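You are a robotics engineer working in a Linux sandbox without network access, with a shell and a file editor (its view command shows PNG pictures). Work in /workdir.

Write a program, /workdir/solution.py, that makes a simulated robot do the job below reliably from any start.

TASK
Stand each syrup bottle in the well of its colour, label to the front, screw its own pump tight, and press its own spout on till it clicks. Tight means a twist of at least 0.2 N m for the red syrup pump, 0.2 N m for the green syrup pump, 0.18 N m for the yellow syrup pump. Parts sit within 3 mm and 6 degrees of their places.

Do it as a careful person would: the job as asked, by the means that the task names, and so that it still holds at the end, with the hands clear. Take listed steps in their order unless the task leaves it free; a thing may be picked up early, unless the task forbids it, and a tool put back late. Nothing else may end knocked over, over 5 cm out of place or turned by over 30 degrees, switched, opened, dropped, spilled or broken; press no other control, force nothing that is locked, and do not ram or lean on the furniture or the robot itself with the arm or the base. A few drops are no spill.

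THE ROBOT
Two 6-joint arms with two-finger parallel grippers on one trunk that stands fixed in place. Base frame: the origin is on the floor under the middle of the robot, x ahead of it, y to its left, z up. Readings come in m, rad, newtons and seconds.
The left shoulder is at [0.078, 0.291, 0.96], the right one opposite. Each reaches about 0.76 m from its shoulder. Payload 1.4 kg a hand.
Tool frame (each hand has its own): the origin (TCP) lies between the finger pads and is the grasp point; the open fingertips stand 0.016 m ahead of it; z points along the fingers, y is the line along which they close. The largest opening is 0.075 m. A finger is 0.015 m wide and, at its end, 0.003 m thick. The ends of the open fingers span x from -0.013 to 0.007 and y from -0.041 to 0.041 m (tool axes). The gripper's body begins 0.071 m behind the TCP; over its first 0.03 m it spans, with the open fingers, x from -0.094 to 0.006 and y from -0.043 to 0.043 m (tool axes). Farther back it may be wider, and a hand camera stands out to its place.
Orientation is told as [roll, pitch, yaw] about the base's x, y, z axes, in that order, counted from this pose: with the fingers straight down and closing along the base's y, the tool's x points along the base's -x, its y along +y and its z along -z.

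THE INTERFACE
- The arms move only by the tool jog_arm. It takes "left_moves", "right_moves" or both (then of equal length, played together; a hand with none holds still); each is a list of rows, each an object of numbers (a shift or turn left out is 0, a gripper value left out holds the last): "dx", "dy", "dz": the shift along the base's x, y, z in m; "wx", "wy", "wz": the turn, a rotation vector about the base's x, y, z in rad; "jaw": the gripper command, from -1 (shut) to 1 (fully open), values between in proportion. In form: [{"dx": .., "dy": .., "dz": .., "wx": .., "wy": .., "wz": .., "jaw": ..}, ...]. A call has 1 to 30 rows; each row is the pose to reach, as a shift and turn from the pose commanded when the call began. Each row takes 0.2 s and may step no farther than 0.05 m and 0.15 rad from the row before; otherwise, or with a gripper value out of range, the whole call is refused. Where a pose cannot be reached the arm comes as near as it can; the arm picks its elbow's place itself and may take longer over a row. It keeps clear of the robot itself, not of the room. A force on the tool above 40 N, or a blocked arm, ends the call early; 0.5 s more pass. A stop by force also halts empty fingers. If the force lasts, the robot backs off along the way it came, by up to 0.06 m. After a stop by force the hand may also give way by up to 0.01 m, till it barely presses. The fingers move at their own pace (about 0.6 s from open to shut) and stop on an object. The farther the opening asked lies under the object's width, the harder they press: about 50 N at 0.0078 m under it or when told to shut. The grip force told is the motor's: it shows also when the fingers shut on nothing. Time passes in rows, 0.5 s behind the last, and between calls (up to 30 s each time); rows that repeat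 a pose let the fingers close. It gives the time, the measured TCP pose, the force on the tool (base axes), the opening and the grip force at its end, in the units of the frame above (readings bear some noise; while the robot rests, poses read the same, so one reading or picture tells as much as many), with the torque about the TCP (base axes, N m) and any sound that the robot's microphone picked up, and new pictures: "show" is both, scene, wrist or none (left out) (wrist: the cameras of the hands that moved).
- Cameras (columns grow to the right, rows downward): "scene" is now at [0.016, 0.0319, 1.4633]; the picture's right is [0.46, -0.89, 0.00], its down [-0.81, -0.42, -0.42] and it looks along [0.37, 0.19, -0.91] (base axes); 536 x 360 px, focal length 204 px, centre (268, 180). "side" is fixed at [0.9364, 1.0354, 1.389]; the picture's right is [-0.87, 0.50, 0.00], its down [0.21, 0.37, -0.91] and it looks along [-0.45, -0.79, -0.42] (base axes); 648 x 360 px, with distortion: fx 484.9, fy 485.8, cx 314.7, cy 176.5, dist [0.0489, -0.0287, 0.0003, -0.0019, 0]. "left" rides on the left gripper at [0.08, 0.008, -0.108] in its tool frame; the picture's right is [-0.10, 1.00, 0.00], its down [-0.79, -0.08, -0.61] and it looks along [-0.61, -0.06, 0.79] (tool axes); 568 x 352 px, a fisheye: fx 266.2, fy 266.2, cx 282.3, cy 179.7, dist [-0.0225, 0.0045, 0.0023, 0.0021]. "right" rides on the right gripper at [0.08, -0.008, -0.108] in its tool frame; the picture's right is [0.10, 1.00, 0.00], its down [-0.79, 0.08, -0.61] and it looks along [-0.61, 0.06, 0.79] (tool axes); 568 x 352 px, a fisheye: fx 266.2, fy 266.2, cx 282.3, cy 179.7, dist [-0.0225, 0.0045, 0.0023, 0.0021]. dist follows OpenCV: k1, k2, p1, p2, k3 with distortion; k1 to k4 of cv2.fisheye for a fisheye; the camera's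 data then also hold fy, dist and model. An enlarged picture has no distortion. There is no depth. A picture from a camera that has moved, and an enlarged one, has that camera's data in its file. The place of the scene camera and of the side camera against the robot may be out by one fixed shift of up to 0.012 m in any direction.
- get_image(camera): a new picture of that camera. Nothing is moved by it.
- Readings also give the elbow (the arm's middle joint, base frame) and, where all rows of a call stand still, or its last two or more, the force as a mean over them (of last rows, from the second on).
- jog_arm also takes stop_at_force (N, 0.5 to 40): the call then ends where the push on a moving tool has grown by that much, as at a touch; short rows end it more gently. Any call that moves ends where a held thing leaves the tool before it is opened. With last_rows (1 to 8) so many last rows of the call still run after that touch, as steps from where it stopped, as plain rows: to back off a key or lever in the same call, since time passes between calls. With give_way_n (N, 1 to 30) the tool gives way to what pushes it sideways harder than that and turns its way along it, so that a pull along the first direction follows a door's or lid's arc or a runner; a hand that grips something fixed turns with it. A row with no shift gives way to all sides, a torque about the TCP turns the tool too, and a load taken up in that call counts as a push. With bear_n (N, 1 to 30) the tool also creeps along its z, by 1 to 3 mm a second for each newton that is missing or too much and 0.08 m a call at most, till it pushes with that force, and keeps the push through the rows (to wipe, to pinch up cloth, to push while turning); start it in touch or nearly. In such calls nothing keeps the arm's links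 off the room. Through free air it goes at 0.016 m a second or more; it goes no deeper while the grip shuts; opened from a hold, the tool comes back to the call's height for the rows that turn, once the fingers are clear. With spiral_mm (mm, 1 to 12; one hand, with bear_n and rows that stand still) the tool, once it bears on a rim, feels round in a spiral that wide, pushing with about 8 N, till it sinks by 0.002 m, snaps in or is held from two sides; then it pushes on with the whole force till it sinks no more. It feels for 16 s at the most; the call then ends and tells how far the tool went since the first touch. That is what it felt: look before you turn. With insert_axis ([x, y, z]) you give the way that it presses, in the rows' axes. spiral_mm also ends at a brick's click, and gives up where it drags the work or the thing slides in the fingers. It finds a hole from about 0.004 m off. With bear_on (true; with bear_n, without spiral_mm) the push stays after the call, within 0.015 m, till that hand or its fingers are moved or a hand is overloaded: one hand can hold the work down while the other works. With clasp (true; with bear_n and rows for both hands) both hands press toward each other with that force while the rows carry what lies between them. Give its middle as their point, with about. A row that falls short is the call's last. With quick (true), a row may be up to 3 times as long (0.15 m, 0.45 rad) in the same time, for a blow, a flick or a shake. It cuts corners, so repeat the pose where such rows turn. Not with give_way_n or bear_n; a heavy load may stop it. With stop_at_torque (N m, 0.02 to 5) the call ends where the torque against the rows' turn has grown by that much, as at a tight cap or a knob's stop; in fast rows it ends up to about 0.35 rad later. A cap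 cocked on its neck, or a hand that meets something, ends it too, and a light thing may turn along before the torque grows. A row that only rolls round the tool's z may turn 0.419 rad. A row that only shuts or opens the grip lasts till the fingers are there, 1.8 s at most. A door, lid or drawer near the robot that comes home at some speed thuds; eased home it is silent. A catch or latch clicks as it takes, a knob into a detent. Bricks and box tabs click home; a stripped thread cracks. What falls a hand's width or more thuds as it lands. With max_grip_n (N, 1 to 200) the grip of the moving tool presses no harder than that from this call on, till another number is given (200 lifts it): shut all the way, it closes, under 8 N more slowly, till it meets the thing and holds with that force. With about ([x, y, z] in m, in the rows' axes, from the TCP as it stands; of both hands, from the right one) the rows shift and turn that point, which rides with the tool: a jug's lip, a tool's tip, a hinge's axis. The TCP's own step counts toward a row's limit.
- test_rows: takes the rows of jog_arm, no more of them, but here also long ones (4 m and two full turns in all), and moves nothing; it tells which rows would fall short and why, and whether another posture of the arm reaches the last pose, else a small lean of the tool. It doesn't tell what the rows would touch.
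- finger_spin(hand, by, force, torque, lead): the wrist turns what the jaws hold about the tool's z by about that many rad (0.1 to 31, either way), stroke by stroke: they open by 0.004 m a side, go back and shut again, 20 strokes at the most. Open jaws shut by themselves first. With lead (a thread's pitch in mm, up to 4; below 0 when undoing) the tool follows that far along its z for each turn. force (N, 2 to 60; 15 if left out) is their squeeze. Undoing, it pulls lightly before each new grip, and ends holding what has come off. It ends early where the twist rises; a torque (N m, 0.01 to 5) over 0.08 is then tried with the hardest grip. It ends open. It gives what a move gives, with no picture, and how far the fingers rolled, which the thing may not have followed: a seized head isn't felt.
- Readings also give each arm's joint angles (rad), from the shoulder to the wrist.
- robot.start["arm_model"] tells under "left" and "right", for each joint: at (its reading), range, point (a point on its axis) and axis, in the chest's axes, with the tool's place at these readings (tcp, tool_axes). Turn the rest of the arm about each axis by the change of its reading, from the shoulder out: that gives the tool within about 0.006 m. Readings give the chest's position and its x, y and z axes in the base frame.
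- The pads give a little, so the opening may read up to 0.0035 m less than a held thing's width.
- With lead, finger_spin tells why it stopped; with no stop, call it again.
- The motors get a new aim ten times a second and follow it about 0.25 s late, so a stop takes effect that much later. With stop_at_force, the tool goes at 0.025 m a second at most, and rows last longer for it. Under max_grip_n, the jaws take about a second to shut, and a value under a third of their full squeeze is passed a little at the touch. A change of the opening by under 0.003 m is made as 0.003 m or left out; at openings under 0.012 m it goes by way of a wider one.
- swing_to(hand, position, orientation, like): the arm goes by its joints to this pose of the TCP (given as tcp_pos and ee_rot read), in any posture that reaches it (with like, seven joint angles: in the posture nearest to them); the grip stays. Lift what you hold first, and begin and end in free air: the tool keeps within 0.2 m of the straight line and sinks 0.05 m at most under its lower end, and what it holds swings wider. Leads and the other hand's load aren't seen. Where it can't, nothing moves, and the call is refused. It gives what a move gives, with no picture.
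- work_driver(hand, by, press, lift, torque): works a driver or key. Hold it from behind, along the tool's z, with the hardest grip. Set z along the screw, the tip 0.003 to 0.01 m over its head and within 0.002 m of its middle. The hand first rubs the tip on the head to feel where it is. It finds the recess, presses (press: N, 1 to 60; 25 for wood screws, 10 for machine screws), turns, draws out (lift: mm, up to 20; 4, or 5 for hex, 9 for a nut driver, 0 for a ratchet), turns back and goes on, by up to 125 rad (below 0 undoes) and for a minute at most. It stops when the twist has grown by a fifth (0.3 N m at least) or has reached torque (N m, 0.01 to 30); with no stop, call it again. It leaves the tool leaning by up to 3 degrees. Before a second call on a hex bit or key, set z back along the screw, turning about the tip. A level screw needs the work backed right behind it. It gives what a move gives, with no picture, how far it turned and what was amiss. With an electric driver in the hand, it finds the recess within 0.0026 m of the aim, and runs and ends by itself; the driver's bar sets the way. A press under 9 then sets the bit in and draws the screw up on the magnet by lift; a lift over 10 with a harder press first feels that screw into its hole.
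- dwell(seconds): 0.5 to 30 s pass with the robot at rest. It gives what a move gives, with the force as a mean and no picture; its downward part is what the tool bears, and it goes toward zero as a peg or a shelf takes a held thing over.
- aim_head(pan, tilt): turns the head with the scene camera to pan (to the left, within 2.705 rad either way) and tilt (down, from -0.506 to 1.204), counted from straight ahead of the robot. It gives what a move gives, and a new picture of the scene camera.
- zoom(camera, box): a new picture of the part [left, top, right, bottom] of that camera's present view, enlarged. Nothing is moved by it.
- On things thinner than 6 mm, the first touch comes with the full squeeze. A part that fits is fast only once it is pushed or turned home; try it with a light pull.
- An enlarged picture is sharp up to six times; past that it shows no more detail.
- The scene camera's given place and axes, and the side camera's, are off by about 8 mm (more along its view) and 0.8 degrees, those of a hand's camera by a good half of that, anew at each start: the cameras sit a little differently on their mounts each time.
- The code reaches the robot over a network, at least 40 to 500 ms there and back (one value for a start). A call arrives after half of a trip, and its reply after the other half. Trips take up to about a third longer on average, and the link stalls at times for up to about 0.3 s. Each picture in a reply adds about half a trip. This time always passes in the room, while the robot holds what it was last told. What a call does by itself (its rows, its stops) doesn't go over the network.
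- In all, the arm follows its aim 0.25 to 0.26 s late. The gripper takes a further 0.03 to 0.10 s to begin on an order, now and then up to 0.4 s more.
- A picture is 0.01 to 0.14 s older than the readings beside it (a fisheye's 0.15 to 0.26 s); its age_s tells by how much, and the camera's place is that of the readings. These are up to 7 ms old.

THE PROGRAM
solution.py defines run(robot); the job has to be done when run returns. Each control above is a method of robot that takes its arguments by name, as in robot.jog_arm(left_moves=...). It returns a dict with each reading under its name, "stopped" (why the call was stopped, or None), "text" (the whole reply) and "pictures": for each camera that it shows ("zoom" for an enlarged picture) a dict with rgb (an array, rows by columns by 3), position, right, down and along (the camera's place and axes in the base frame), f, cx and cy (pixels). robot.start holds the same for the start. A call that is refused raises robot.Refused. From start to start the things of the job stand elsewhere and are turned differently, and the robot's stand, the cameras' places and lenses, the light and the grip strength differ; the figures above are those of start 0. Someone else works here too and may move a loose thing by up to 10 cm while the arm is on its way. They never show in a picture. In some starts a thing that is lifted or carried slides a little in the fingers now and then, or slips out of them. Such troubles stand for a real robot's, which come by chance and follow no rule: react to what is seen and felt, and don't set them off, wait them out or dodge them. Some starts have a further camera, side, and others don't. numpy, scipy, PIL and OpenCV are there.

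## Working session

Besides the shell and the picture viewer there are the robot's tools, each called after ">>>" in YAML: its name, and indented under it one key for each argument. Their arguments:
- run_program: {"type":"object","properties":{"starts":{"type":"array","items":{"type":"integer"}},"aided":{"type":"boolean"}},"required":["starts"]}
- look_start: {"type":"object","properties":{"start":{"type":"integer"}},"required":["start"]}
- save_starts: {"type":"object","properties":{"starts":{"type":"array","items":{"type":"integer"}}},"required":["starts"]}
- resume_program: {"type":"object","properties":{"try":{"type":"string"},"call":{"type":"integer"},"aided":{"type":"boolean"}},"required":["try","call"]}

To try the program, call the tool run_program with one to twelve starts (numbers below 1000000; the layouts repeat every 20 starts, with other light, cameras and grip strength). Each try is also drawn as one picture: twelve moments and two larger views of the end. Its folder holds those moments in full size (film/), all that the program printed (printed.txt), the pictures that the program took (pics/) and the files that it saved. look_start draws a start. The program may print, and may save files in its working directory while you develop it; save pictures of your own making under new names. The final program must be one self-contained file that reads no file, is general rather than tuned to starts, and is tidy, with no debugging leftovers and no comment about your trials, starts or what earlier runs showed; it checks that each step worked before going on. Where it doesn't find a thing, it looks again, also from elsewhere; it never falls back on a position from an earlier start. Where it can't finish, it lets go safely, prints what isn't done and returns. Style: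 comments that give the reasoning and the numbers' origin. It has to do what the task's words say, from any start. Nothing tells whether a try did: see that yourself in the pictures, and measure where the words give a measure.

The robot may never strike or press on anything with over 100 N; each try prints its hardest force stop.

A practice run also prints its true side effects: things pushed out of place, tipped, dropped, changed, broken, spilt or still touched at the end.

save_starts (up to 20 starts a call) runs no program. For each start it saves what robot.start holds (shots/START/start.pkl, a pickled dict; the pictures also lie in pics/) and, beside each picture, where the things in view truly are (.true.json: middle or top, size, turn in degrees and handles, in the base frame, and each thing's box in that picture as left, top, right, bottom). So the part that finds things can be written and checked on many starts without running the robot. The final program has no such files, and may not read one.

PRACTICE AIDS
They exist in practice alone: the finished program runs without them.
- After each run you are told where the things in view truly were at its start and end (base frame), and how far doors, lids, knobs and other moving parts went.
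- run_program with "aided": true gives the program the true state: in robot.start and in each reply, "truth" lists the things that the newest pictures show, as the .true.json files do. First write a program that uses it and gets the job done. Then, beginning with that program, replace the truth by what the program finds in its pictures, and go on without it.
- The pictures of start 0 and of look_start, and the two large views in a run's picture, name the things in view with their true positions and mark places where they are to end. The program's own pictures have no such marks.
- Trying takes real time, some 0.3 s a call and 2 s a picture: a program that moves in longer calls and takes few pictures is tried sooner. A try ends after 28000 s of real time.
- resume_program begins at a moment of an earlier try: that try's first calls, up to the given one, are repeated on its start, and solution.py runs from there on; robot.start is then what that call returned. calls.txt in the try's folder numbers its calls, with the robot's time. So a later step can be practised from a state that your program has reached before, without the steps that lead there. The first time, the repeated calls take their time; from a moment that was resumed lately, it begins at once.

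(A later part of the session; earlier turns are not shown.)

```bash
cd /workdir; cat src/f_plan* src/g_bench*
```

```text
# ---------------------------------------------------------------- planning

LOOK_BACK = 90 * MM     # the hand comes to a thing, and leaves it, over this length of its own z
STRAIGHT = 30 * MM      # a thing leaves its seat straight up for at least this far
LEAST_GAP = 2 * MM
WIDE_GAP = 40 * MM      # kept where the hand has not looked yet: the readings may be out by 25 mm
LEAST_ROOM = 5 * DEG
RELAY_COST = 6          # what one more setting down is worth, against the costs of `strain`

Leg = namedtuple("Leg", "arm grip rest way")


class Rest(namedtuple("Rest", "local seat cost", defaults=[0.0])):
    """A place for a thing: a pose against its seat or, without a seat, in the base frame."""

    @property
    def pose(self):
        return self.seat.pose @ self.local if self.seat else self.local


def hand_axes(azimuth, tilt):
    """The hand facing along the azimuth, its fingers tilted that way from straight down."""
    return turn(azimuth * UP) @ turn([0, -tilt, 0]) @ FINGERS_DOWN


def azimuth_of(hand):
    return np.arctan2(-hand[0, 1], hand[1, 1])


def tilt_of(hands):
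    return np.arctan2(-hands[..., 2, 0], -hands[..., 2, 2])


def bearing(arm, pose):
    """The azimuth at which the arm points straight out to this pose."""
    out = pose[:2, 3] - arm.base[:2]
    return np.arctan2(out[1], out[0])


def grip_on(kind, azimuth, tilt, lean=0.0):
    """The tool's pose in the frame of the thing that it grips."""
    axes = turn(lean * heading(azimuth)) @ hand_axes(azimuth, tilt)
    return frame(KINDS[kind].pads * UP, axes) @ frame(-PAD)


def backed(poses, distance):
    return poses @ frame([0, 0, -distance])


def drawn_out(arm, poses, pivots, height, sway):
    """Poses after a rise along an axis through the pivots that leans toward the arm's base."""
    leans = turn(sway * np.cross(UP, unit((arm.base - pivots) * [1, 1, 0])))
    drawn = poses.copy()
    drawn[..., :3, :3] = leans @ poses[..., :3, :3]
    drawn[..., :3, 3] = pivots + each(leans, poses[..., :3, 3] - pivots + height * UP)
    return drawn


def stretch(arm, hands):
    """How awkward these tool poses are for the arm and for its camera."""
    room, tilt = arm.room(hands), tilt_of(hands)
    # Near 25 degrees of tilt the camera sees a thing best, from the side and from above.
    cost = 3 * np.exp(-abs(room - LEAST_ROOM) / (5 * DEG)) + (tilt / (20 * DEG) - 1.25) ** 2
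    # From -45 degrees on, the gripper's body hangs lower than the fingertips.
    return np.where((room < LEAST_ROOM) | (tilt < -45 * DEG), np.inf, cost)


def lifting(arm, hands, kind):
    """For each of a kind's sways, how awkward it is to lift such a thing from these tool poses."""
    return np.array([stretch(arm, drawn_out(arm, hands, hands[:, :3, 3], kind.lift, sway * DEG))
                     + sway / 8 for sway in kind.sways])


def strain(arm, hands, kind, columns, lift=True):
    """How awkward it is to come to each of these tool poses; infinite where it can't be done."""
    cost = stretch(arm, hands)
    near = np.flatnonzero(np.isfinite(cost))
    if len(near):
        hands = hands[near]
        stations = [hands, backed(hands, LOOK_BACK / 2), backed(hands, LOOK_BACK)]
        reaches = [stretch(arm, poses) for poses in stations]
        if lift:
            reaches += [stretch(arm, raised(hands, STRAIGHT)), lifting(arm, hands, kind).min(0)]
        balls = hand_balls(kind.width + GAP)
        gap = np.min([gaps(columns, poses, balls) for poses in stations], axis=0)
        crowding = 3 * np.exp((LEAST_GAP - gap) / (6 * MM)).sum(1)
        cost[near] = np.where(gap.min(1) < LEAST_GAP, np.inf, np.max(reaches, axis=0) + crowding)
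    return cost


def way_out(arm, pose, pivot):
    """Tells the load's pose at any height on its way out of a seat, or into it.

    An arm can't lift a pump straight up by its tube's length from a far place. Once the thick
    body is out, the pump may lean, as long as the tube passes through the middle of the hole.
    """
    kind = KINDS[arm.load.kind]
    sway = kind.sways[lifting(arm, (pose @ inverse(arm.hold))[None], kind).argmin()] * DEG
    return lambda height: drawn_out(arm, pose, pivot, height,
                                    sway * ramp(height, STRAIGHT, 100 * MM))


def next_leg(arms, thing, goals, rests, columns):
    """The next carry on the cheapest way to one of the goals, with up to two rests between.

    A rest lets the other arm take the thing over, or the same arm take it from another side.
    """
    if not goals:
        raise Setback(f"there is no place for {thing}")
    kind = KINDS[thing.kind]
    tilts = {**kind.tilts, **STEEP_TILTS} if thing.lying else kind.tilts
    angles = list(itertools.product(kind.headings, tilts))
    grips = np.array([[grip_on(thing.kind, *np.radians([*pair, lean])) for pair in angles]
                      for lean in kind.leans])
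    ways = list(itertools.product(arms, angles))
    tolls = np.array([kind.headings[azimuth] + tilts[tilt] for _, (azimuth, tilt) in ways])

    def costs(places, choices=grips[0], hands=arms):
        """Indexed by place and by way."""
        poses = (np.array([place.pose for place in places])[:, None] @ choices).reshape(-1, 4, 4)
        # With a steep grip the camera would not see a seat.
        steep = thing.lying & (abs(tilt_of(choices)) > (max(kind.tilts) + 15) * DEG)
        barred = np.where(np.outer([bool(place.seat) for place in places], steep), np.inf, 0)
        return np.hstack([strain(arm, poses, kind, columns).reshape(barred.shape) + barred
                          for arm in hands])

    holders = [arm for arm in arms if arm.load is thing]
    if holders:
        held = inverse(holders[0].hold)
    else:
        leaning = np.vstack([costs([thing], choices) + abs(lean) / 4
                             for lean, choices in zip(kind.leans, grips)])
        taking = leaning.min(0) + tolls + [3 * thing.failed_ways.count(way) for way in ways]

    def first_carry(places, placing):
        extra = np.array([[place.cost] for place in places])
        return costs(places, held[None], holders) + extra if holders else taking + placing + extra

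    ending = costs(goals)
    places, total = goals, first_carry(goals, ending)
    if rests and total.min() > RELAY_COST:
        resting, ending = costs(rests), ending + [[goal.cost] for goal in goals]
        onward, stopping = ending, resting + [[rest.cost] for rest in rests]
        for _ in range(2):
            remaining = RELAY_COST + (resting + tolls + onward.min(0)).min(1, keepdims=True)
            onward = np.vstack([ending, stopping + remaining])
        places, total = goals + rests, np.vstack([total, first_carry(rests, resting) + remaining])
    if not np.isfinite(total.min()):
        raise Setback(f"no arm can take {thing} to its place")
    place, way = np.unravel_index(total.argmin(), total.shape)
    if holders:
        return Leg(holders[0], held, places[place], None)
    grip = grips[leaning[:, way].argmin(), way % len(angles)]
    return Leg(ways[way][0], grip, places[place], ways[way])


def best_stroke(arms, pump, columns):
    """The arm, the tilt and the first and last azimuth for strokes that turn a pump clockwise."""
    options = []
    for arm, tilt in itertools.product(arms, np.radians(range(15, 50, 5))):
        azimuths = bearing(arm, pump.pose) + np.radians(range(120, -125, -5))
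        hands = frame(pump.pose[:3, 3]) @ np.array([grip_on("pump", a, tilt) for a in azimuths])
        cost = strain(arm, hands, KINDS["pump"], columns, lift=False)
        # Over more than 80 degrees the arm's errors change enough to tug at the bottle.
        for steps in (16, 12, 9, 6, 4):
            options += [(cost[k:k + steps + 1].max() + 32 / steps, arm, tilt, *azimuths[[k, k + steps]])
                        for k in range(len(cost) - steps)]
    cost, *stroke = min(options, key=lambda option: option[0])
    if not np.isfinite(cost):
        raise Setback(f"no arm has room to turn {pump}")
    return stroke


def route(arm, goal, columns, balls):
    """A way through free air: up, across and down, as low and as straight as is clear."""
    ends = arm.pose, goal

    def facing(pose):
        """The hand's azimuth, counted from the arm's own so that it never wraps round."""
        return bearing(arm, pose) + wrap(azimuth_of(pose) - bearing(arm, pose))

    def via(pose, height, inward):
        return frame(max(height - pose[2, 3], 0) * UP - inward * heading(bearing(arm, pose))) @ pose

    swung = facing(goal) - facing(ends[0])
    end_gaps = gaps(columns, np.array(ends), balls)
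    least_room = min(arm.room(np.array(ends)).min() - DEG, 2 * DEG)
    best, best_cost = None, np.inf
    for rise, inward in itertools.product(np.arange(-0.12, 0.22, 0.02), np.arange(0, 0.13, 0.04)):
        height = max(pose[2, 3] for pose in ends) + rise
        first, last = (via(pose, height, inward) for pose in ends)
        halves = [nudged(pose, np.r_[0, 0, 0, sign * swung / 2 * UP])
                  for pose, sign in ((first, 1), (last, -1))]
        path = [ends[0], first, nudged(halves[0], offset(*halves) / 2), last, goal]
        length = sum(apart(a, b)[0] for a, b in zip(path, path[1:]))
        if length > best_cost:
            continue
        poses = np.array(between(path, 10 * MM, 4 * DEG))
        gap = gaps(columns, poses, balls)
        # A column that is near at either end has to be left behind little by little.
        away = np.linalg.norm(poses[:, None, :3, 3] - np.array(ends)[:, :3, 3], axis=2)
        wanted = np.minimum((end_gaps + 0.2 * away[..., None]).min(1) - MM, WIDE_GAP)
        cost = length + np.max(wanted - gap, initial=0) / (10 * MM)
        clear = (gap > np.minimum(end_gaps.min(0) - 4 * MM, 10 * MM)).all()
        if clear and cost < best_cost and arm.room(poses).min() > least_room:
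            best, best_cost = path[1:], cost
    if best is None:
        raise Setback(f"{arm} has no free way")
    return best
# ---------------------------------------------------------------- finding the things

WORK_AREA = np.array([[0.27, -0.45], [0.70, 0.62]])     # where the arms can work on the table
FALL_AREA = np.array([[0.19, -0.53], [0.70, 0.70]])     # where they can reach a fallen part
# The merit from which a thing counts as found: midway between that of true and of chance fits.
FOUND = {"stand": 0.55, "rack": 0.6, "pump": 0.6, "bottle": 0.48, "spout": 0.62}
LEVELS = {"stand": STAND_TOP, "rack": RACK_TOP, "bottle": TRAY, "spout": TRAY}


def central(views, spot):
    """The view that shows a point nearest to its middle."""
    return min(views, key=lambda view: np.linalg.norm(view.pixels(spot) - view.size / 2))


def marks(thing):
    """The patches of colour by which a thing is looked for, and where they lie on it."""
    if thing.kind == "stand":
        return [(colour, [-36 * MM, well(colour)[1, 3], 0]) for colour in COLOURS]
    if thing.kind == "rack":
        return [(colour, hole[:3, 3] + 14 * MM * UP) for colour in COLOURS for hole in holes()]
    mark = {"bottle": (-24, 0, 60), "pump": (0, 0, 11), "spout": (-4, 0, 16)}[thing.kind]
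    return [(thing.colour, np.array(mark) * MM)]


def postures(thing):
    """How a thing without a seat may rest: as it is set out or, once handled, as it may fall."""
    standing = [frame(LEVELS[thing.kind] * UP)] if thing.kind in LEVELS else []
    if not thing.handled:
        return standing
    # Without its label, a bottle looks the same on whichever side it lies.
    lying = thing.lying_postures()[:1 if thing.plain else 4]
    low = standing + [raised(pose, TRAY) for pose in lying]
    return low + [raised(pose, STAND_TOP - TRAY) for pose in low]


class Bench:
    """The things of the job, and what pictures tell of their places."""

    def __init__(self):
        self.stand, self.rack = Thing("stand"), Thing("rack")
        # The surest ones come first, so that their colours don't mislead the search for the rest.
        self.parts = {(kind, colour): Thing(kind, colour)
                      for kind in ("pump", "bottle", "spout") for colour in COLOURS}
        self.things = [self.stand, self.rack, *self.parts.values()]
        self.extent = None      # the hull of the things as first found, which is surely all table

    @property
    def standing(self):
        """The things whose places are known, which leaves out one that is carried."""
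        return [thing for thing in self.things if thing.known]

    def columns(self, but=None):
        return [Column(np.zeros(2), np.eye(2), np.ones(2), 0, TABLE)] + [
            column for thing in self.standing if thing is not but for column in thing.columns()]

    def room_for(self, part, rests):
        """For each of these places, the part's least gap to the other things."""
        balls = np.c_[part.points, np.zeros(len(part.points))]
        return gaps(self.columns(part)[1:], np.array([rest.pose for rest in rests]), balls).min(1)

    def group(self, base, but=None):
        return [base] + [thing for thing in self.standing
                         if base in thing.supports() and but not in [thing] + thing.supports()]

    def free_holes(self, pump):
        taken = [other.pose for other in self.group(self.rack, pump)[1:]]
        return [hole for hole in holes()
                if all(apart(self.rack.pose @ hole, pose)[0] > PITCH / 2 for pose in taken)]

    def fit(self, view, group, free, tries=3000):
        """Fits things as one body, less what other things hide of them."""
        thing, eye = group[0], view.eye[:3, 3]
        distance = np.linalg.norm(thing.middle - eye)
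        shape = []
        for other in self.standing:
            pose = inverse(thing.pose) @ other.pose
            if other in group:
                shape += placed(other.shape, pose, rise=3 * len(other.supports()))
            elif other not in thing.supports() and (
                    thing in other.supports() or other is not self.stand
                    and np.linalg.norm(other.middle - eye) < distance):
                shape += placed(other.shape, pose, "cover", 20)
        return view.find(shape, inverse(view.eye) @ thing.pose, free, tries)

    def try_out(self, views, thing, rests, yaw, across):
        """Puts a thing where it fits best, near one of these places; tells whether it fits there."""
        best, best_merit = None, FOUND[thing.kind]
        for rest in rests:
            thing.put(rest.pose, rest.seat)
            view, middle = central(views, thing.middle), thing.points.mean(0)
            # What has fallen may lean on a tray's rim.
            free = thing.freedom((4 if thing.lying else 1) * DEG, yaw, across, across, middle)
            fit = self.fit(view, self.group(thing), free)
            # With that freedom chance fits come out higher, most of all those of plain glass.
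            merit = fit.merit - thing.lying * (0.2 if thing.plain else 0.08)
            if fit.shown > 0.5 and merit > best_merit:
                # A camera tells a direction well and a distance badly, but the height is known.
                spot = view.spot(view.project(carry(fit.pose, middle)), thing.middle[2])
                pose = level(frame(spot, (view.eye @ fit.pose)[:3, :3]), rest.pose) @ frame(-middle)
                best, best_merit = rest if rest.seat else Rest(pose, None), merit
        thing.put(*(best.pose, best.seat) if best else [None])
        return thing.known

    def guesses(self, views, thing, posture):
        """Scored poses at the patches of a thing's colour that are not accounted for."""
        taken = [p for other in self.standing if other is not thing
                 for p in placed(other.shape, other.pose) if p.paint in COLOURS + ("wood",)]
        chance = np.random.default_rng(0).normal(size=(200, 6))
        area = FALL_AREA if thing.handled else WORK_AREA
        for view, (paint, mark) in itertools.product(views, marks(thing)):
            twists = chance @ thing.freedom(0, 5 * DEG, 3 * MM, 0, mark).T
            for pixel in view.blobs(paint, view.without(taken, inverse(view.eye), 3 * MM)):
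                spot = view.spot(pixel, carry(posture, mark)[2])
                if (np.clip(spot[:2], *area) == spot[:2]).all() and central(views, spot) is view:
                    poses = [upright(spot, yaw * DEG) @ frame(-carry(posture, mark)) @ posture
                             for yaw in range(0, 180 if thing is self.rack else 360, 15)]
                    scores = np.array([view.contrast(thing.shape, inverse(view.eye) @ pose,
                                                     twists, 3 * MM) for pose in poses])
                    for k in np.argsort(-scores.max(1))[:3]:
                        yield scores[k].max(), twisted(poses[k], twists[scores[k].argmax()])

    def glass_guesses(self, views, bottle, posture):
        """Scored poses all over the work area, for a bottle that shows no label."""
        cell = 80 * MM
        steps = np.arange(-cell / 2, cell / 2, 4 * MM)
        shifts = box(steps, steps, (0,))
        spots = box(*(np.arange(low + cell / 2, high, cell) for low, high in WORK_AREA.T), (0,))
        for spot, yaw in itertools.product(spots, range(0, 360 if bottle.lying else 90, 15)):
            pose = upright(spot, yaw * DEG) @ posture
            view, twists = central(views, pose[:3, 3]), np.c_[0 * shifts, shifts @ pose[:3, :3]]
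            scores = view.contrast(bottle.shape, inverse(view.eye) @ pose, twists, 3 * MM)
            yield scores.max(), twisted(pose, twists[scores.argmax()])

    def bears(self, thing, pose):
        """Whether a part in this pose would rest on something, and not in it."""
        points, columns = thing.points, self.columns(thing)
        # Its core, of two thirds its size, allows for the error of a guess.
        core = np.c_[(2 * points + points.mean(0)) / 3, np.zeros(len(points))]
        spots = carry(pose, points)
        under = np.array([[*spots.mean(0)[:2], spots[:, 2].min() - 10 * MM, 0]])
        return gaps(columns, pose[None], core).min() > 0 >= gaps(columns, frame()[None], under).min()

    def seek(self, views, thing, rests=()):
        """Tries these places, a part's seats, and the nine best guesses for each posture."""
        rests = [*rests, *self.seats(thing)]
        for posture in postures(thing):
            thing.put(posture)
            guesses = (self.glass_guesses if thing.plain else self.guesses)(views, thing, posture)
            poses = (pose for _, pose in sorted(guesses, key=lambda guess: -guess[0])
                     if not (thing.handled or thing.plain) or self.bears(thing, pose))
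            rests += [Rest(pose, None) for pose in itertools.islice(poses, 9)]
        return self.try_out(views, thing, rests, 5 * DEG, 5 * MM)

    def track(self, views, thing):
        return self.try_out(views, thing, [Rest(thing.pose, None)], 3 * DEG, 9 * MM)

    def find_label(self, views, bottle):
        """Takes the label to be on the side that shows its colour, or else on the one least seen."""
        def evidence(pose, view):
            spots = carry(pose, box((-24,), (-12, 0, 12), (42, 50, 70, 78)) * MM)
            pixels = view.pixels(spots)[None]
            facing = max(unit(spots.mean(0) - view.eye[:3, 3]) @ pose[:3, 0], 0)
            return facing * np.mean(view.shows(pixels) * (sample(view.maps[bottle.colour], pixels) - 0.2))

        sides = [bottle.pose @ upright((0, 0, 0), yaw * DEG) for yaw in range(0, 360, 90)]
        bottle.put(max(sides, key=lambda pose: sum(evidence(pose, view) for view in views)))

    def seat_of(self, part):
        under = {"pump": "bottle", "spout": "pump"}.get(part.kind)
        return self.parts[under, part.colour] if under else self.stand

    def goals(self, part):
        seat = self.seat_of(part)
        if part.kind == "bottle":
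            return [Rest(well(part.colour), seat)]
        if part.kind == "pump":
            return [Rest(upright(PUMP_LOOSE * UP, yaw * DEG), seat) for yaw in range(0, 360, 15)]
        # The card shows the nozzles to the front, so a turned one is the very last resort.
        front = yaw_of(inverse(seat.pose) @ self.stand.pose)
        return [Rest(upright(SPOUT_HOME * UP, front + yaw * DEG), seat, 10 * abs(yaw))
                for yaw in (0, -15, 15, -30, 30, -60, 60)]

    def seats(self, thing):
        """The seats in which a part may be found."""
        rests = self.goals(thing)[:1] if thing.handled and self.seat_of(thing).known else []
        if thing.kind == "pump" and self.rack.known:
            rests += [Rest(hole, self.rack) for hole in self.free_holes(thing)]
        return rests

    def free_spots(self, views):
        """Places where a loose thing can stand: plain table or plain tray for 40 mm around."""
        cell = 5 * MM
        xs, ys = np.meshgrid(*(np.arange(*ends, cell) for ends in WORK_AREA.T))
        things = [p for thing in self.standing for p in placed(thing.shape, thing.pose)]
        rests = []
        for paint, height in (("grey", TABLE), ("pink", TRAY)):
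            spots = np.dstack([xs, ys, np.full(xs.shape, height)])
            plain = np.zeros(xs.shape, bool)
            for view in views:
                ground = view.without(things, inverse(view.eye), 3 * MM) * view.maps[paint]
                pixels = view.pixels(spots)
                plain |= view.shows(pixels) & (sample(ground, pixels) > 0.5)
            room = cv2.distanceTransform(np.uint8(plain), cv2.DIST_L2, 5) * cell
            for spot, radius in zip(spots[::5, ::5].reshape(-1, 3), room[::5, ::5].ravel()):
                if radius > 40 * MM and cv2.pointPolygonTest(self.extent, spot[:2].tolist(), False) > 0:
                    rests.append(Rest(frame(spot), None, 3 * np.exp((40 * MM - radius) / (10 * MM))))
        return rests
```

```bash
cd /workdir; cat src/h_hands* src/i_skills*
```

```text
# ---------------------------------------------------------------- looking, taking and carrying

SQUEEZE = 45    # N


def convincing(fit):
    """Whether a fit in a hand's picture is true: by its colours or, as glare may wash those
    out, by all its edges. Chance fits stay under 0.3 and 0.5."""
    return fit.score > 0.4 or fit.merit > 0.6


class Lost(Setback):
    """A thing is not where it was thought to be."""

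    def __init__(self, thing):
        super().__init__(f"{thing} is not where it was")
        self.thing = thing


class Hands:
    """Both arms at work among the things. One works at a time, while the other is parked."""

    def __init__(self, robot, bench):
        self.bench = bench
        self.arms = [Arm(robot, side) for side in ("left", "right")]
        self.doubted = None     # a thing that seemed to have moved at the last first look

    def travel(self, arm, goal, pace=30 * MM, **options):
        path = route(arm, goal, self.bench.columns(), arm.balls(options.get("opening", 0)))
        if arm.move(path, pace, **options):
            raise Setback(f"{arm} has met something on its way")

    def park(self, arm):
        """Takes an arm out of the head's view; a load stays upright and low over the table."""
        side = np.sign(arm.base[1])
        homes = np.array([frame([0.22, 0.5 * side, 1.0], hand_axes(40 * DEG * side, 15 * DEG))])
        if arm.load:
            tilt = np.clip(tilt_of(inverse(arm.hold)), -20 * DEG, 50 * DEG)
            homes = np.array([frame([0.38, 0.33 * side, z], hand_axes(0, tilt))
                              for z in np.arange(0.88, 1.04, 0.025)])
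        gap = gaps(self.bench.columns(), homes, arm.balls(0)).min(1, initial=1)
        home = homes[np.minimum(gap, WIDE_GAP).argmax()]
        if apart(arm.pose, home)[0] > 0.05:
            self.travel(arm, home, 45 * MM)

    def lift(self, arm):
        """Draws the load clear of its seat, with a look every 45 mm so as not to drag that along."""
        load, start = arm.load, arm.load_pose
        way = arm.way or (lambda height: raised(start, height))
        top = KINDS[load.kind].lift
        for height in np.linspace(0, top, int(np.ceil(top / (45 * MM))) + 1)[1:]:
            poses = [pose for pose in (way(height - 15 * MM), way(height))
                     if pose[2, 3] > arm.load_pose[2, 3]]
            if poses:
                arm.move([pose @ inverse(arm.hold) for pose in poses], 10 * MM, touching=True)
                if load.seat and height < top:
                    self.glance(arm, load.seat)
        load.seat = arm.way = None

    def back_off(self, arm):
        """Gets clear of whatever the hand or its load is at."""
        if arm.load:
            if arm.load.seat:
                self.lift(arm)
        elif arm.at:
            arm.grip(KINDS[arm.at.kind].width + GAP)
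            arm.at = None
            arm.move([backed(arm.pose, LOOK_BACK)], 15 * MM, touching=True)

    def calibrate(self, arm):
        """Finds how the hand's camera sits, from where it sees its own fingers."""
        arm.move([frame([0.34, 0.28 * np.sign(arm.base[1]), 0.99], hand_axes(0, 5 * DEG))])
        free = freedom(0.4 * DEG, 0.4 * DEG, 4 * MM, 4 * MM, arm.camera[:3, 3])
        poses = []
        for opening in (60 * MM, 40 * MM):
            arm.grip(opening)
            shape = finger_shape(arm.opening)
            view = arm.view(carry(arm.pose, np.vstack([p.points for p in shape[::2]])), 14 * MM)
            fit = view.unmasked().find(shape, inverse(arm.camera), free)
            poses += [fit.pose] * int(convincing(fit))
        if poses:
            arm.camera = inverse(nudged(poses[0], offset(poses[0], poses[-1]) / 2))

    def check_load(self, arm, view):
        """Measures how the load lies in the fingers."""
        load, expected = arm.load, inverse(arm.camera) @ arm.hold
        azimuth, pads = azimuth_of(inverse(arm.hold)), KINDS[load.kind].pads * UP
        # Against a thing of its own colour the load has no edges to go by.
        shape = load.shape + [p for other in self.bench.standing for p in placed(
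            [p for p in other.shape if p.paint == load.colour and other.kind == "pump"],
            inverse(arm.load_pose) @ other.pose, "cover", 20)]
        if load.kind == "bottle":
            view = view.unmasked()      # its outline shows best of all against the black fingers
        bare = load.kind == "bottle" and unit(inverse(expected)[:3, 3] - pads)[0] > -0.4
        # A seat holds a thin tube or stem upright.
        loose = 0.5 * DEG if load.seat and load.kind != "bottle" else 2.5 * DEG

        # Between flat pads a thing can slide and swing, and a spout's low head can also cock.
        yaw, cock = {"bottle": (1, 0.6), "pump": (0, 0.6), "spout": (3, 1.5)}[load.kind]

        def fit(slid, swung, cocked, width):
            axes = turn(azimuth * UP) @ turn(np.radians([cocked, swung, 0])) @ turn(-azimuth * UP)
            pose = expected @ frame(pads, axes) @ frame(slid * MM * UP - pads)
            free = freedom((width * cock * DEG, width * loose), yaw * DEG,
                           (width * 2.5 * MM, 0.6 * MM), width * 2.5 * MM, pads, turn(azimuth * UP))
            return view.find(shape, pose, free, 2000)

        best = fit(0, 0, 0, 1)
        searches = [(0.68, (-14, -7, 0, 7), (0,), (0,))]
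        if load.kind == "spout":
            searches = [(0.68, (-6, 0, 6), (0,), (-8, 0, 8))]
        elif bare and load.seat:        # with neither label nor foot in view, any slide would fit
            searches = []
        elif load.kind == "bottle":     # only that is long enough to slide far and still be held
            searches.append((0.5, range(-35, 15, 10), range(-24, 25, 12), (0,)))
        for sure, *shifts in searches:
            if best.merit < sure and (bare or best.score < sure + 0.07):
                other = max((fit(*shift, 1.6) for shift in itertools.product(*shifts)),
                            key=lambda other: other.merit)
                # Among so many more poses, one may fit a little better by chance, and up to 0.55.
                if other.merit > max(best.merit + 0.05, 0 if bare else 0.55):
                    best = other
        # Bare glass has no colour to go by, and chance edges alone bring it to 0.5.
        seen_before = arm.load_seen
        arm.load_seen = best.score > 0.55 if bare else convincing(best)
        if arm.load_seen:
            arm.hold = arm.camera @ best.pose
        elif not seen_before:           # a single poor view may be owed to what lies behind
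            raise Setback(f"{load} is not seen in the fingers")

    def picture(self, arm, things, margin):
        """A view of these things and of the load, which is measured and then masked."""
        spots = [thing.spots for thing in things]
        spots += [carry(arm.load_pose, arm.load.points)] if arm.load else []
        view = arm.view(np.vstack(spots), margin)
        if arm.load:
            self.check_load(arm, view)
            view.hide(arm.load.shape, inverse(arm.camera) @ arm.hold, 2 * MM)
        return view

    def sight(self, arm, group, margin, lean, yaw, across, height, tries):
        """Locates the hand against a group of things; gives the pose at which it seemed to be."""
        view, guide = self.picture(arm, group, margin), group[0]
        middle = carry(inverse(guide.pose), np.mean([thing.middle for thing in group], axis=0))
        free = guide.freedom(lean, yaw, across, height, middle)
        fit = self.bench.fit(view, group, free, tries)
        if not convincing(fit):
            raise Lost(guide)
        arm.locate(guide.pose @ inverse(fit.pose) @ inverse(arm.camera))
        return view.eye @ fit.pose

    def first_look(self, arm, thing):
        """After a long way the reading may be out by 25 mm and 6 degrees, and the head by as much."""
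        base, error = thing.base, arm.error
        wider = 1.7 if self.doubted is base else 1
        doubted, self.doubted = self.doubted, base
        self.sight(arm, self.bench.group(base), wider * 45 * MM, 2.8 * DEG, 4 * DEG,
                   wider * 14 * MM, 9 * MM, int(wider * 18000))
        # A greater jump may mean that the thing has been moved against the others.
        if doubted is not base and np.linalg.norm((arm.error - error)[:3]) > 45 * MM:
            arm.error = error
            raise Lost(base)
        self.doubted = None

    def look(self, arm, thing, but=None):
        """Measures where the hand is against a thing, after a short way."""
        # The stand or the rack tells the hand's turn best; a thing in it has a little play.
        group = self.bench.group(thing.base, but)
        whole = not thing.seat or arm.sees(arm.pose, spots_of(group)) > 0.15
        if whole:
            self.sight(arm, group, 22 * MM, 1.2 * DEG, 2 * DEG, 5 * MM, 5 * MM, 6000)
        if thing.seat:
            try:
                return self.sight(arm, [thing], 14 * MM, 0.3 * DEG, 2 * DEG, 1 * MM, 2.5 * MM, 3000)
            except Lost:
                # A part that is home can't have left; it may be hidden by the load or its neighbours.
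                if not (whole and thing.fast):
                    raise
        return thing.pose

    def glance(self, arm, thing):
        """A look that can be done without, where the load is in the thing and guided by it."""
        with contextlib.suppress(Setback):
            self.look(arm, thing)

    def inspect(self, arm, thing):
        """Measures how a thing sits in its seat, against the rest of the stand."""
        seen = self.look(arm, thing, but=thing)
        hand = inverse(thing.pose) @ arm.pose
        thing.put(level(seen), thing.seat)
        arm.locate(thing.pose @ hand)

    def draw_near(self, arm, thing, pose, spot, **options):
        """Brings the hand to a pose by a thing, and locates it there.

        The first look is taken from where the hand's error can do no harm and much is in view,
        the second from as near as the spot that matters is in view.
        """
        shifts = np.array([up * UP - back * heading(azimuth_of(pose))
                           for back in np.arange(0, 0.2, 0.02) for up in np.arange(-0.06, 0.13, 0.02)
                           if back > -up - 0.01])
        poses = np.array([frame(shift) @ pose for shift in shifts])
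        length = np.linalg.norm(shifts, axis=1)
        gap = gaps(self.bench.columns(), poses, arm.balls(options.get("opening", 0))).min(1)
        spots = spots_of(self.bench.group(thing.base))
        share = np.array([arm.sees(there, spots) for there in poses])
        cost = (length / 0.1 + 100 * (arm.room(poses) < 2 * DEG)
                + [10 * (1 - arm.sees(there, spot[None])) for there in poses])
        far = np.argmin(cost + np.maximum(WIDE_GAP - gap, 0) / (8 * MM) - 3 * share
                        + 20 * np.maximum(0.4 - share, 0))
        near = np.argmin(cost + np.maximum(min(gap[length.argmin()], 10 * MM) - gap, 0) / MM
                         + 20 * np.maximum(0.25 - share, 0))
        self.travel(arm, poses[far], **options)
        self.first_look(arm, thing)
        self.travel(arm, poses[near], 15 * MM)
        self.look(arm, thing)
        if length[near] > MM:
            self.travel(arm, pose, 8 * MM)

    def approach(self, arm, thing, grip):
        """Brings the open fingers to either side of a thing."""
        def hand(distance):
            return backed(thing.pose @ grip, distance)

        self.draw_near(arm, thing, hand(LOOK_BACK), thing.middle, opening=KINDS[thing.kind].width + GAP)
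        arm.at = thing
        arm.move([hand(LOOK_BACK / 2)], 15 * MM)
        self.look(arm, thing)
        if arm.move([hand(0)], 10 * MM, stop_at_force=12):
            raise Lost(thing)
        self.look(arm, thing)
        arm.settle(hand(0), 1.5 * MM)

    def clasp(self, arm, thing):
        arm.grip(0, max_grip_n=SQUEEZE)
        if abs(arm.opening - KINDS[thing.kind].width) > 4 * MM:
            raise Setback(f"the fingers have missed {thing}")

    def take(self, arm, thing, grip):
        self.approach(arm, thing, grip)
        hold = inverse(arm.pose) @ thing.pose
        self.clasp(arm, thing)
        # The pads centre the thing and square it to themselves.
        pads = KINDS[thing.kind].pads * UP
        hold = frame(carry(hold, pads) * [1, 0, 1],
                     swing(hold[:3, 2], hold[:3, 2] * [1, 0, 1]) @ hold[:3, :3]) @ frame(-pads)
        arm.load, arm.hold, arm.load_seen = thing, hold, True
        thing.local, thing.handled = None, True

    def pick_up(self, arm, thing, grip):
        self.take(arm, thing, grip)
        arm.way = way_out(arm, arm.load_pose, arm.load_pose[:3, 3])
        self.lift(arm)
        self.picture(arm, [], 18 * MM)

    def let_go(self, arm, pose, seat=None):
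        arm.load.put(pose, seat)
        arm.at, arm.load, arm.way = arm.load, None, None
        self.back_off(arm)
# ---------------------------------------------------------------- putting things in their places

# The pumps need 0.2 N m, the joints' friction may add 0.15 to the reading, and at about 0.9
# the stand begins to turn on the table.
TWIST = 0.55


def touch_down(hands, arm, pose):
    """Lowers the load until it touches the top on which it would have this pose, and lets go."""
    def lowest(pose):
        return carry(pose, arm.load.points)[:, 2].min()

    # Friction in the joints may feign one touch, but not two at the same height.
    for _ in range(6):
        before = lowest(arm.load_pose)
        if not arm.shift((lowest(pose) - 30 * MM - before) * UP, 1.5 * MM, stop_at_force=6):
            break
        if before - lowest(arm.load_pose) < 1.5 * MM:
            resting = level(arm.load_pose, pose)
            return hands.let_go(arm, raised(resting, lowest(pose) - lowest(resting)))
    raise Setback(f"{arm.load} finds nothing to rest on")


def set_down(hands, arm, rest):
    """Puts the load on the table or a tray."""
    stand = hands.bench.stand
    hover = raised(rest.pose, 40 * MM) @ inverse(arm.hold)
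    hands.travel(arm, backed(hover, LOOK_BACK / 2))
    if stand.known and hands.doubted is not stand and arm.sees(arm.pose, stand.spots) > 0.4:
        hands.first_look(arm, stand)
    else:
        hands.picture(arm, [], 18 * MM)
    hands.travel(arm, raised(rest.pose, 25 * MM) @ inverse(arm.hold), 10 * MM)
    touch_down(hands, arm, rest.pose)


def into_well(hands, arm, rest):
    """Lowers a bottle into its well, one corner first.

    The well leaves less than 1 mm of play, which the arm can't hit. A leaning bottle's lowest
    corner goes in with room to spare; it is drawn into the well's corner, and there set upright.
    """
    bottle, stand = arm.load, rest.seat

    def hand(corner, lean, inset, depth):
        """The lowest corner lies `inset` mm inside the well's corner and `depth` mm under its rim."""
        foot = corner * BOTTLE_WIDTH / 2
        leaning = turn(lean * DEG * unit(np.cross(UP, corner)))
        return (rest.pose @ frame(foot - corner * inset * MM + (WELL_DEPTH - depth * MM) * UP, leaning)
                @ frame(-foot) @ inverse(arm.hold))

    def ease(corner):
        poses = np.array([hand(corner, 13, -3, 6), hand(corner, 13, 15, -28)])
        gap = gaps(hands.bench.columns(), poses, hand_balls(arm.opening)).min()
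        # A corner on the arm's side needs the least reach.
        return (min(arm.room(poses).min() / (10 * DEG), gap / (10 * MM), 1)
                - 0.1 * corner @ heading(azimuth_of(inverse(arm.hold))))

    corners = sorted(box((-1, 1), (-1, 1), (0,)), key=ease, reverse=True)
    corners = corners[:1] + [corner for corner in corners[1:] if ease(corner) > 0.3]
    hands.draw_near(arm, stand, hand(corners[0], 13, 15, -28), raised(rest.pose, WELL_DEPTH)[:3, 3])
    for corner in (corners * 3)[:3]:
        for station in ((13, 15, -22), (13, 15, -10), (13, 8.5, -3)):
            arm.move([hand(corner, *station)], 3 * MM, stop_at_force=12)
            hands.look(arm, stand)
        bottle.seat = stand
        # At 13 degrees, the two corners beside the lowest are in from a depth of 8 mm on. The
        # aim lies 11 mm beyond the well's corner, as the wrist's play takes up to 7 mm of that.
        for stages in ([(13, 3.5, 2), (13, -11, 6)], [(13, -11, 14)], [(6, -11, 19)], [(1, -6, 24)],
                       [(0, 0, 33)]):
            if arm.move([hand(corner, *stage) for stage in stages], 1.5 * MM, True, stop_at_force=12):
                break
        hands.look(arm, stand)
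        distance, angle = apart(arm.load_pose, rest.pose)
        if distance < 8 * MM and angle < 8 * DEG:
            break
        hands.lift(arm)
    else:
        raise Setback(f"{bottle} has caught on its well")
    hands.let_go(arm, rest.pose, stand)
    hands.inspect(arm, bottle)
    if apart(bottle.pose, rest.pose)[0] > 3 * MM:
        raise Setback(f"{bottle} does not stand on the floor of its well")
    bottle.put(rest.pose, stand)
    bottle.fast = True


def into_hole(hands, arm, rest):
    """Threads a pump's tube into a bottle or the rack, and lets the collar come to rest."""
    pump, seat = arm.load, rest.seat
    mouth = BOTTLE_HEIGHT - PUMP_LOOSE if seat.kind == "bottle" else 0
    spot = raised(rest.pose, mouth)[:3, 3]
    way = way_out(arm, rest.pose, spot)

    def hand(height):
        return way(height) @ inverse(arm.hold)

    def miss():
        return rest.pose[:3, 3] - arm.load_pose[:3, 3]

    hands.draw_near(arm, seat, hand(mouth + TUBE_LENGTH + 22 * MM), spot)
    arm.move([hand(mouth + TUBE_LENGTH + 8 * MM)], 3 * MM)
    if arm.sees(arm.pose, spot[None]):
        hands.look(arm, seat)
    arm.settle(hand(mouth + TUBE_LENGTH + 8 * MM), 2.5 * MM)
    pump.seat, arm.way = seat, way
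    # The pump's thick body enters from 30 mm on.
    for heights in ((85, 65), (50, 35), (20,)):
        if arm.move([hand(height * MM) for height in heights], 5 * MM, stop_at_force=8):
            raise Setback(f"{pump} has met something on its way into {seat}")
        hands.look(arm, seat)
    # The collar goes over the neck from 6 mm on, if it is within 2 mm of the middle. Hardly lower,
    # it may catch the thread and would lift the bottle, so in doubt it is left where it is.
    for attempt in range(3):
        if attempt:
            arm.move([hand(18 * MM)], 3 * MM)
            hands.glance(arm, seat)
        for height in (13 * MM, 8.5 * MM):
            arm.shift(way(height)[:3, 3] - arm.load_pose[:3, 3], 2 * MM)
            hands.glance(arm, seat)
        arm.shift(0.5 * miss() * [1, 1, 0] - 13 * MM * UP, 1 * MM, stop_at_force=8)
        hands.glance(arm, seat)
        if -miss()[2] < 3.5 * MM:
            break
    if -miss()[2] > 10 * MM:
        raise Setback(f"{pump} has caught on {seat}")
    hands.let_go(arm, rest.pose, seat)


def tighten(hands, pump):
    """Screws a pump down stroke by stroke, until it is low enough and bears the twist."""
    arm, tilt, first, last = best_stroke(hands.arms, pump, hands.bench.columns(pump))
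    stations, drifts = np.linspace(last, first, 3), np.zeros((3, 6))

    def hand(azimuth, down=0.0):
        drift = np.array([np.interp(azimuth, stations, values) for values in drifts.T])
        return nudged(frame(pump.pose[:3, 3] - down * UP) @ grip_on("pump", azimuth, tilt), drift)

    def now():
        return first + wrap(azimuth_of(arm.pose) - first)

    def sweep(end, step, down=0.0, touching=True, **options):
        azimuths = np.linspace(now(), end, int(abs(end - now()) / step) + 2)[1:]
        return arm.move([hand(azimuth, down) for azimuth in azimuths], 25 * MM, touching, **options)

    def regrip():
        arm.grip(COLLAR_WIDTH + GAP)
        sweep(first, 7 * DEG, touching=False)
        hands.inspect(arm, pump)
        arm.settle(hand(first), 1.5 * MM)

    def twist_home():
        """Each 1.5 degrees past the thread's end wind the soft wrist up by about 0.18 N m."""
        for azimuth in np.arange(now(), last - 3 * DEG, -1.5 * DEG)[1:12]:
            arm.move([hand(azimuth, 1.5 * MM)], touching=True)
            if arm.torque[2] > TWIST:
                return True
        return False

    hands.approach(arm, pump, inverse(pump.pose) @ hand(first))
    # The arm's error drifts by up to 10 mm along a stroke, which would lift the bottle. A stroke
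    # with open fingers measures that. Only the turn about the pump is left as it comes.
    needs = np.zeros((2, 6))
    for k in (1, 0):
        sweep(stations[k], 5 * DEG)
        hands.look(arm, pump)
        needs[k] = offset(arm.pose, arm.command)
    regrip()
    drifts[:2, :5] = (needs - (arm.lag - arm.error))[:, :5]
    # The thread takes three turns, and up to one more to catch.
    for stroke in range(int(5 * 2 * np.pi / (first - last))):
        hands.clasp(arm, pump)
        # A light push keeps the collar on the thread, which sinks by 0.7 mm a stroke at most.
        bears = sweep(last, 3.2 * DEG, 1.5 * MM, stop_at_torque=0.25) and twist_home()
        regrip()
        if bears and pump.local[2, 3] < PUMP_TIGHT + 2 * MM:
            pump.local[:3, 3], pump.fast = PUMP_TIGHT * UP, True
            return hands.back_off(arm)
        if bears:
            # Stiff while still high, it is cross-threaded: turned back, it can catch anew.
            for _ in range(stroke + 2):
                sweep(last, 7 * DEG)
                hands.clasp(arm, pump)
                sweep(first, 3.2 * DEG)
                regrip()
            raise Setback(f"{pump} has jammed on its thread")
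    raise Setback(f"{pump} does not come tight")


def onto_stem(hands, arm, rest):
    """Sets a spout on its stem and presses it home. It finds the stem from 1.5 mm off at most."""
    spout, pump = arm.load, rest.seat

    def hand(height):
        return raised(rest.pose, height) @ inverse(arm.hold)

    def lower(height, pace):
        arm.shift(raised(rest.pose, height)[:3, 3] - arm.load_pose[:3, 3], pace)

    def miss():
        return offset(rest.pose, arm.load_pose)

    hands.draw_near(arm, pump, hand(40 * MM), rest.pose[:3, 3])
    spout.seat = pump
    for _ in range(6):
        arm.move([hand(28 * MM)], 3 * MM)
        hands.look(arm, pump)
        # The stem's tip stands 9.7 mm over the spout's place.
        for height in (19 * MM, 12.5 * MM):
            lower(height, 2 * MM)
            hands.look(arm, pump)
        if np.linalg.norm(miss()[3:]) > 3 * DEG:
            continue
        lower(5 * MM, 1 * MM)
        arm.push(arm.command, 8)
        hands.look(arm, pump)
        if miss()[2] < 4 * MM:
            break
    else:
        raise Setback(f"{spout} does not find its stem")
    press_home(hands, arm, rest)


def press_home(hands, arm, rest):
    """Presses a spout, which sits about 1 mm high on its stem, until it clicks."""
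    spout, slack, arm.sounds = arm.load, arm.slack, []
    for force in range(10, 35, 4):
        arm.push(slack, force)
        if "snap" in arm.sounds or arm.force[2] > 33:
            break
    # Without some push left, the hand would spring back and lift the bottle by the spout.
    arm.push(slack, 4)
    spout.fast = "snap" in arm.sounds
    hands.let_go(arm, rest.pose, rest.seat)
    hands.inspect(arm, spout)
    if not spout.fast:
        raise Setback(f"{spout} does not click")
    distance, angle = apart(spout.pose, rest.pose)
    if distance > 3 * MM or angle > 6 * DEG:
        print(f"{spout} has clicked, but seems {distance / MM:.0f} mm and {angle / DEG:.0f} degrees off")
```

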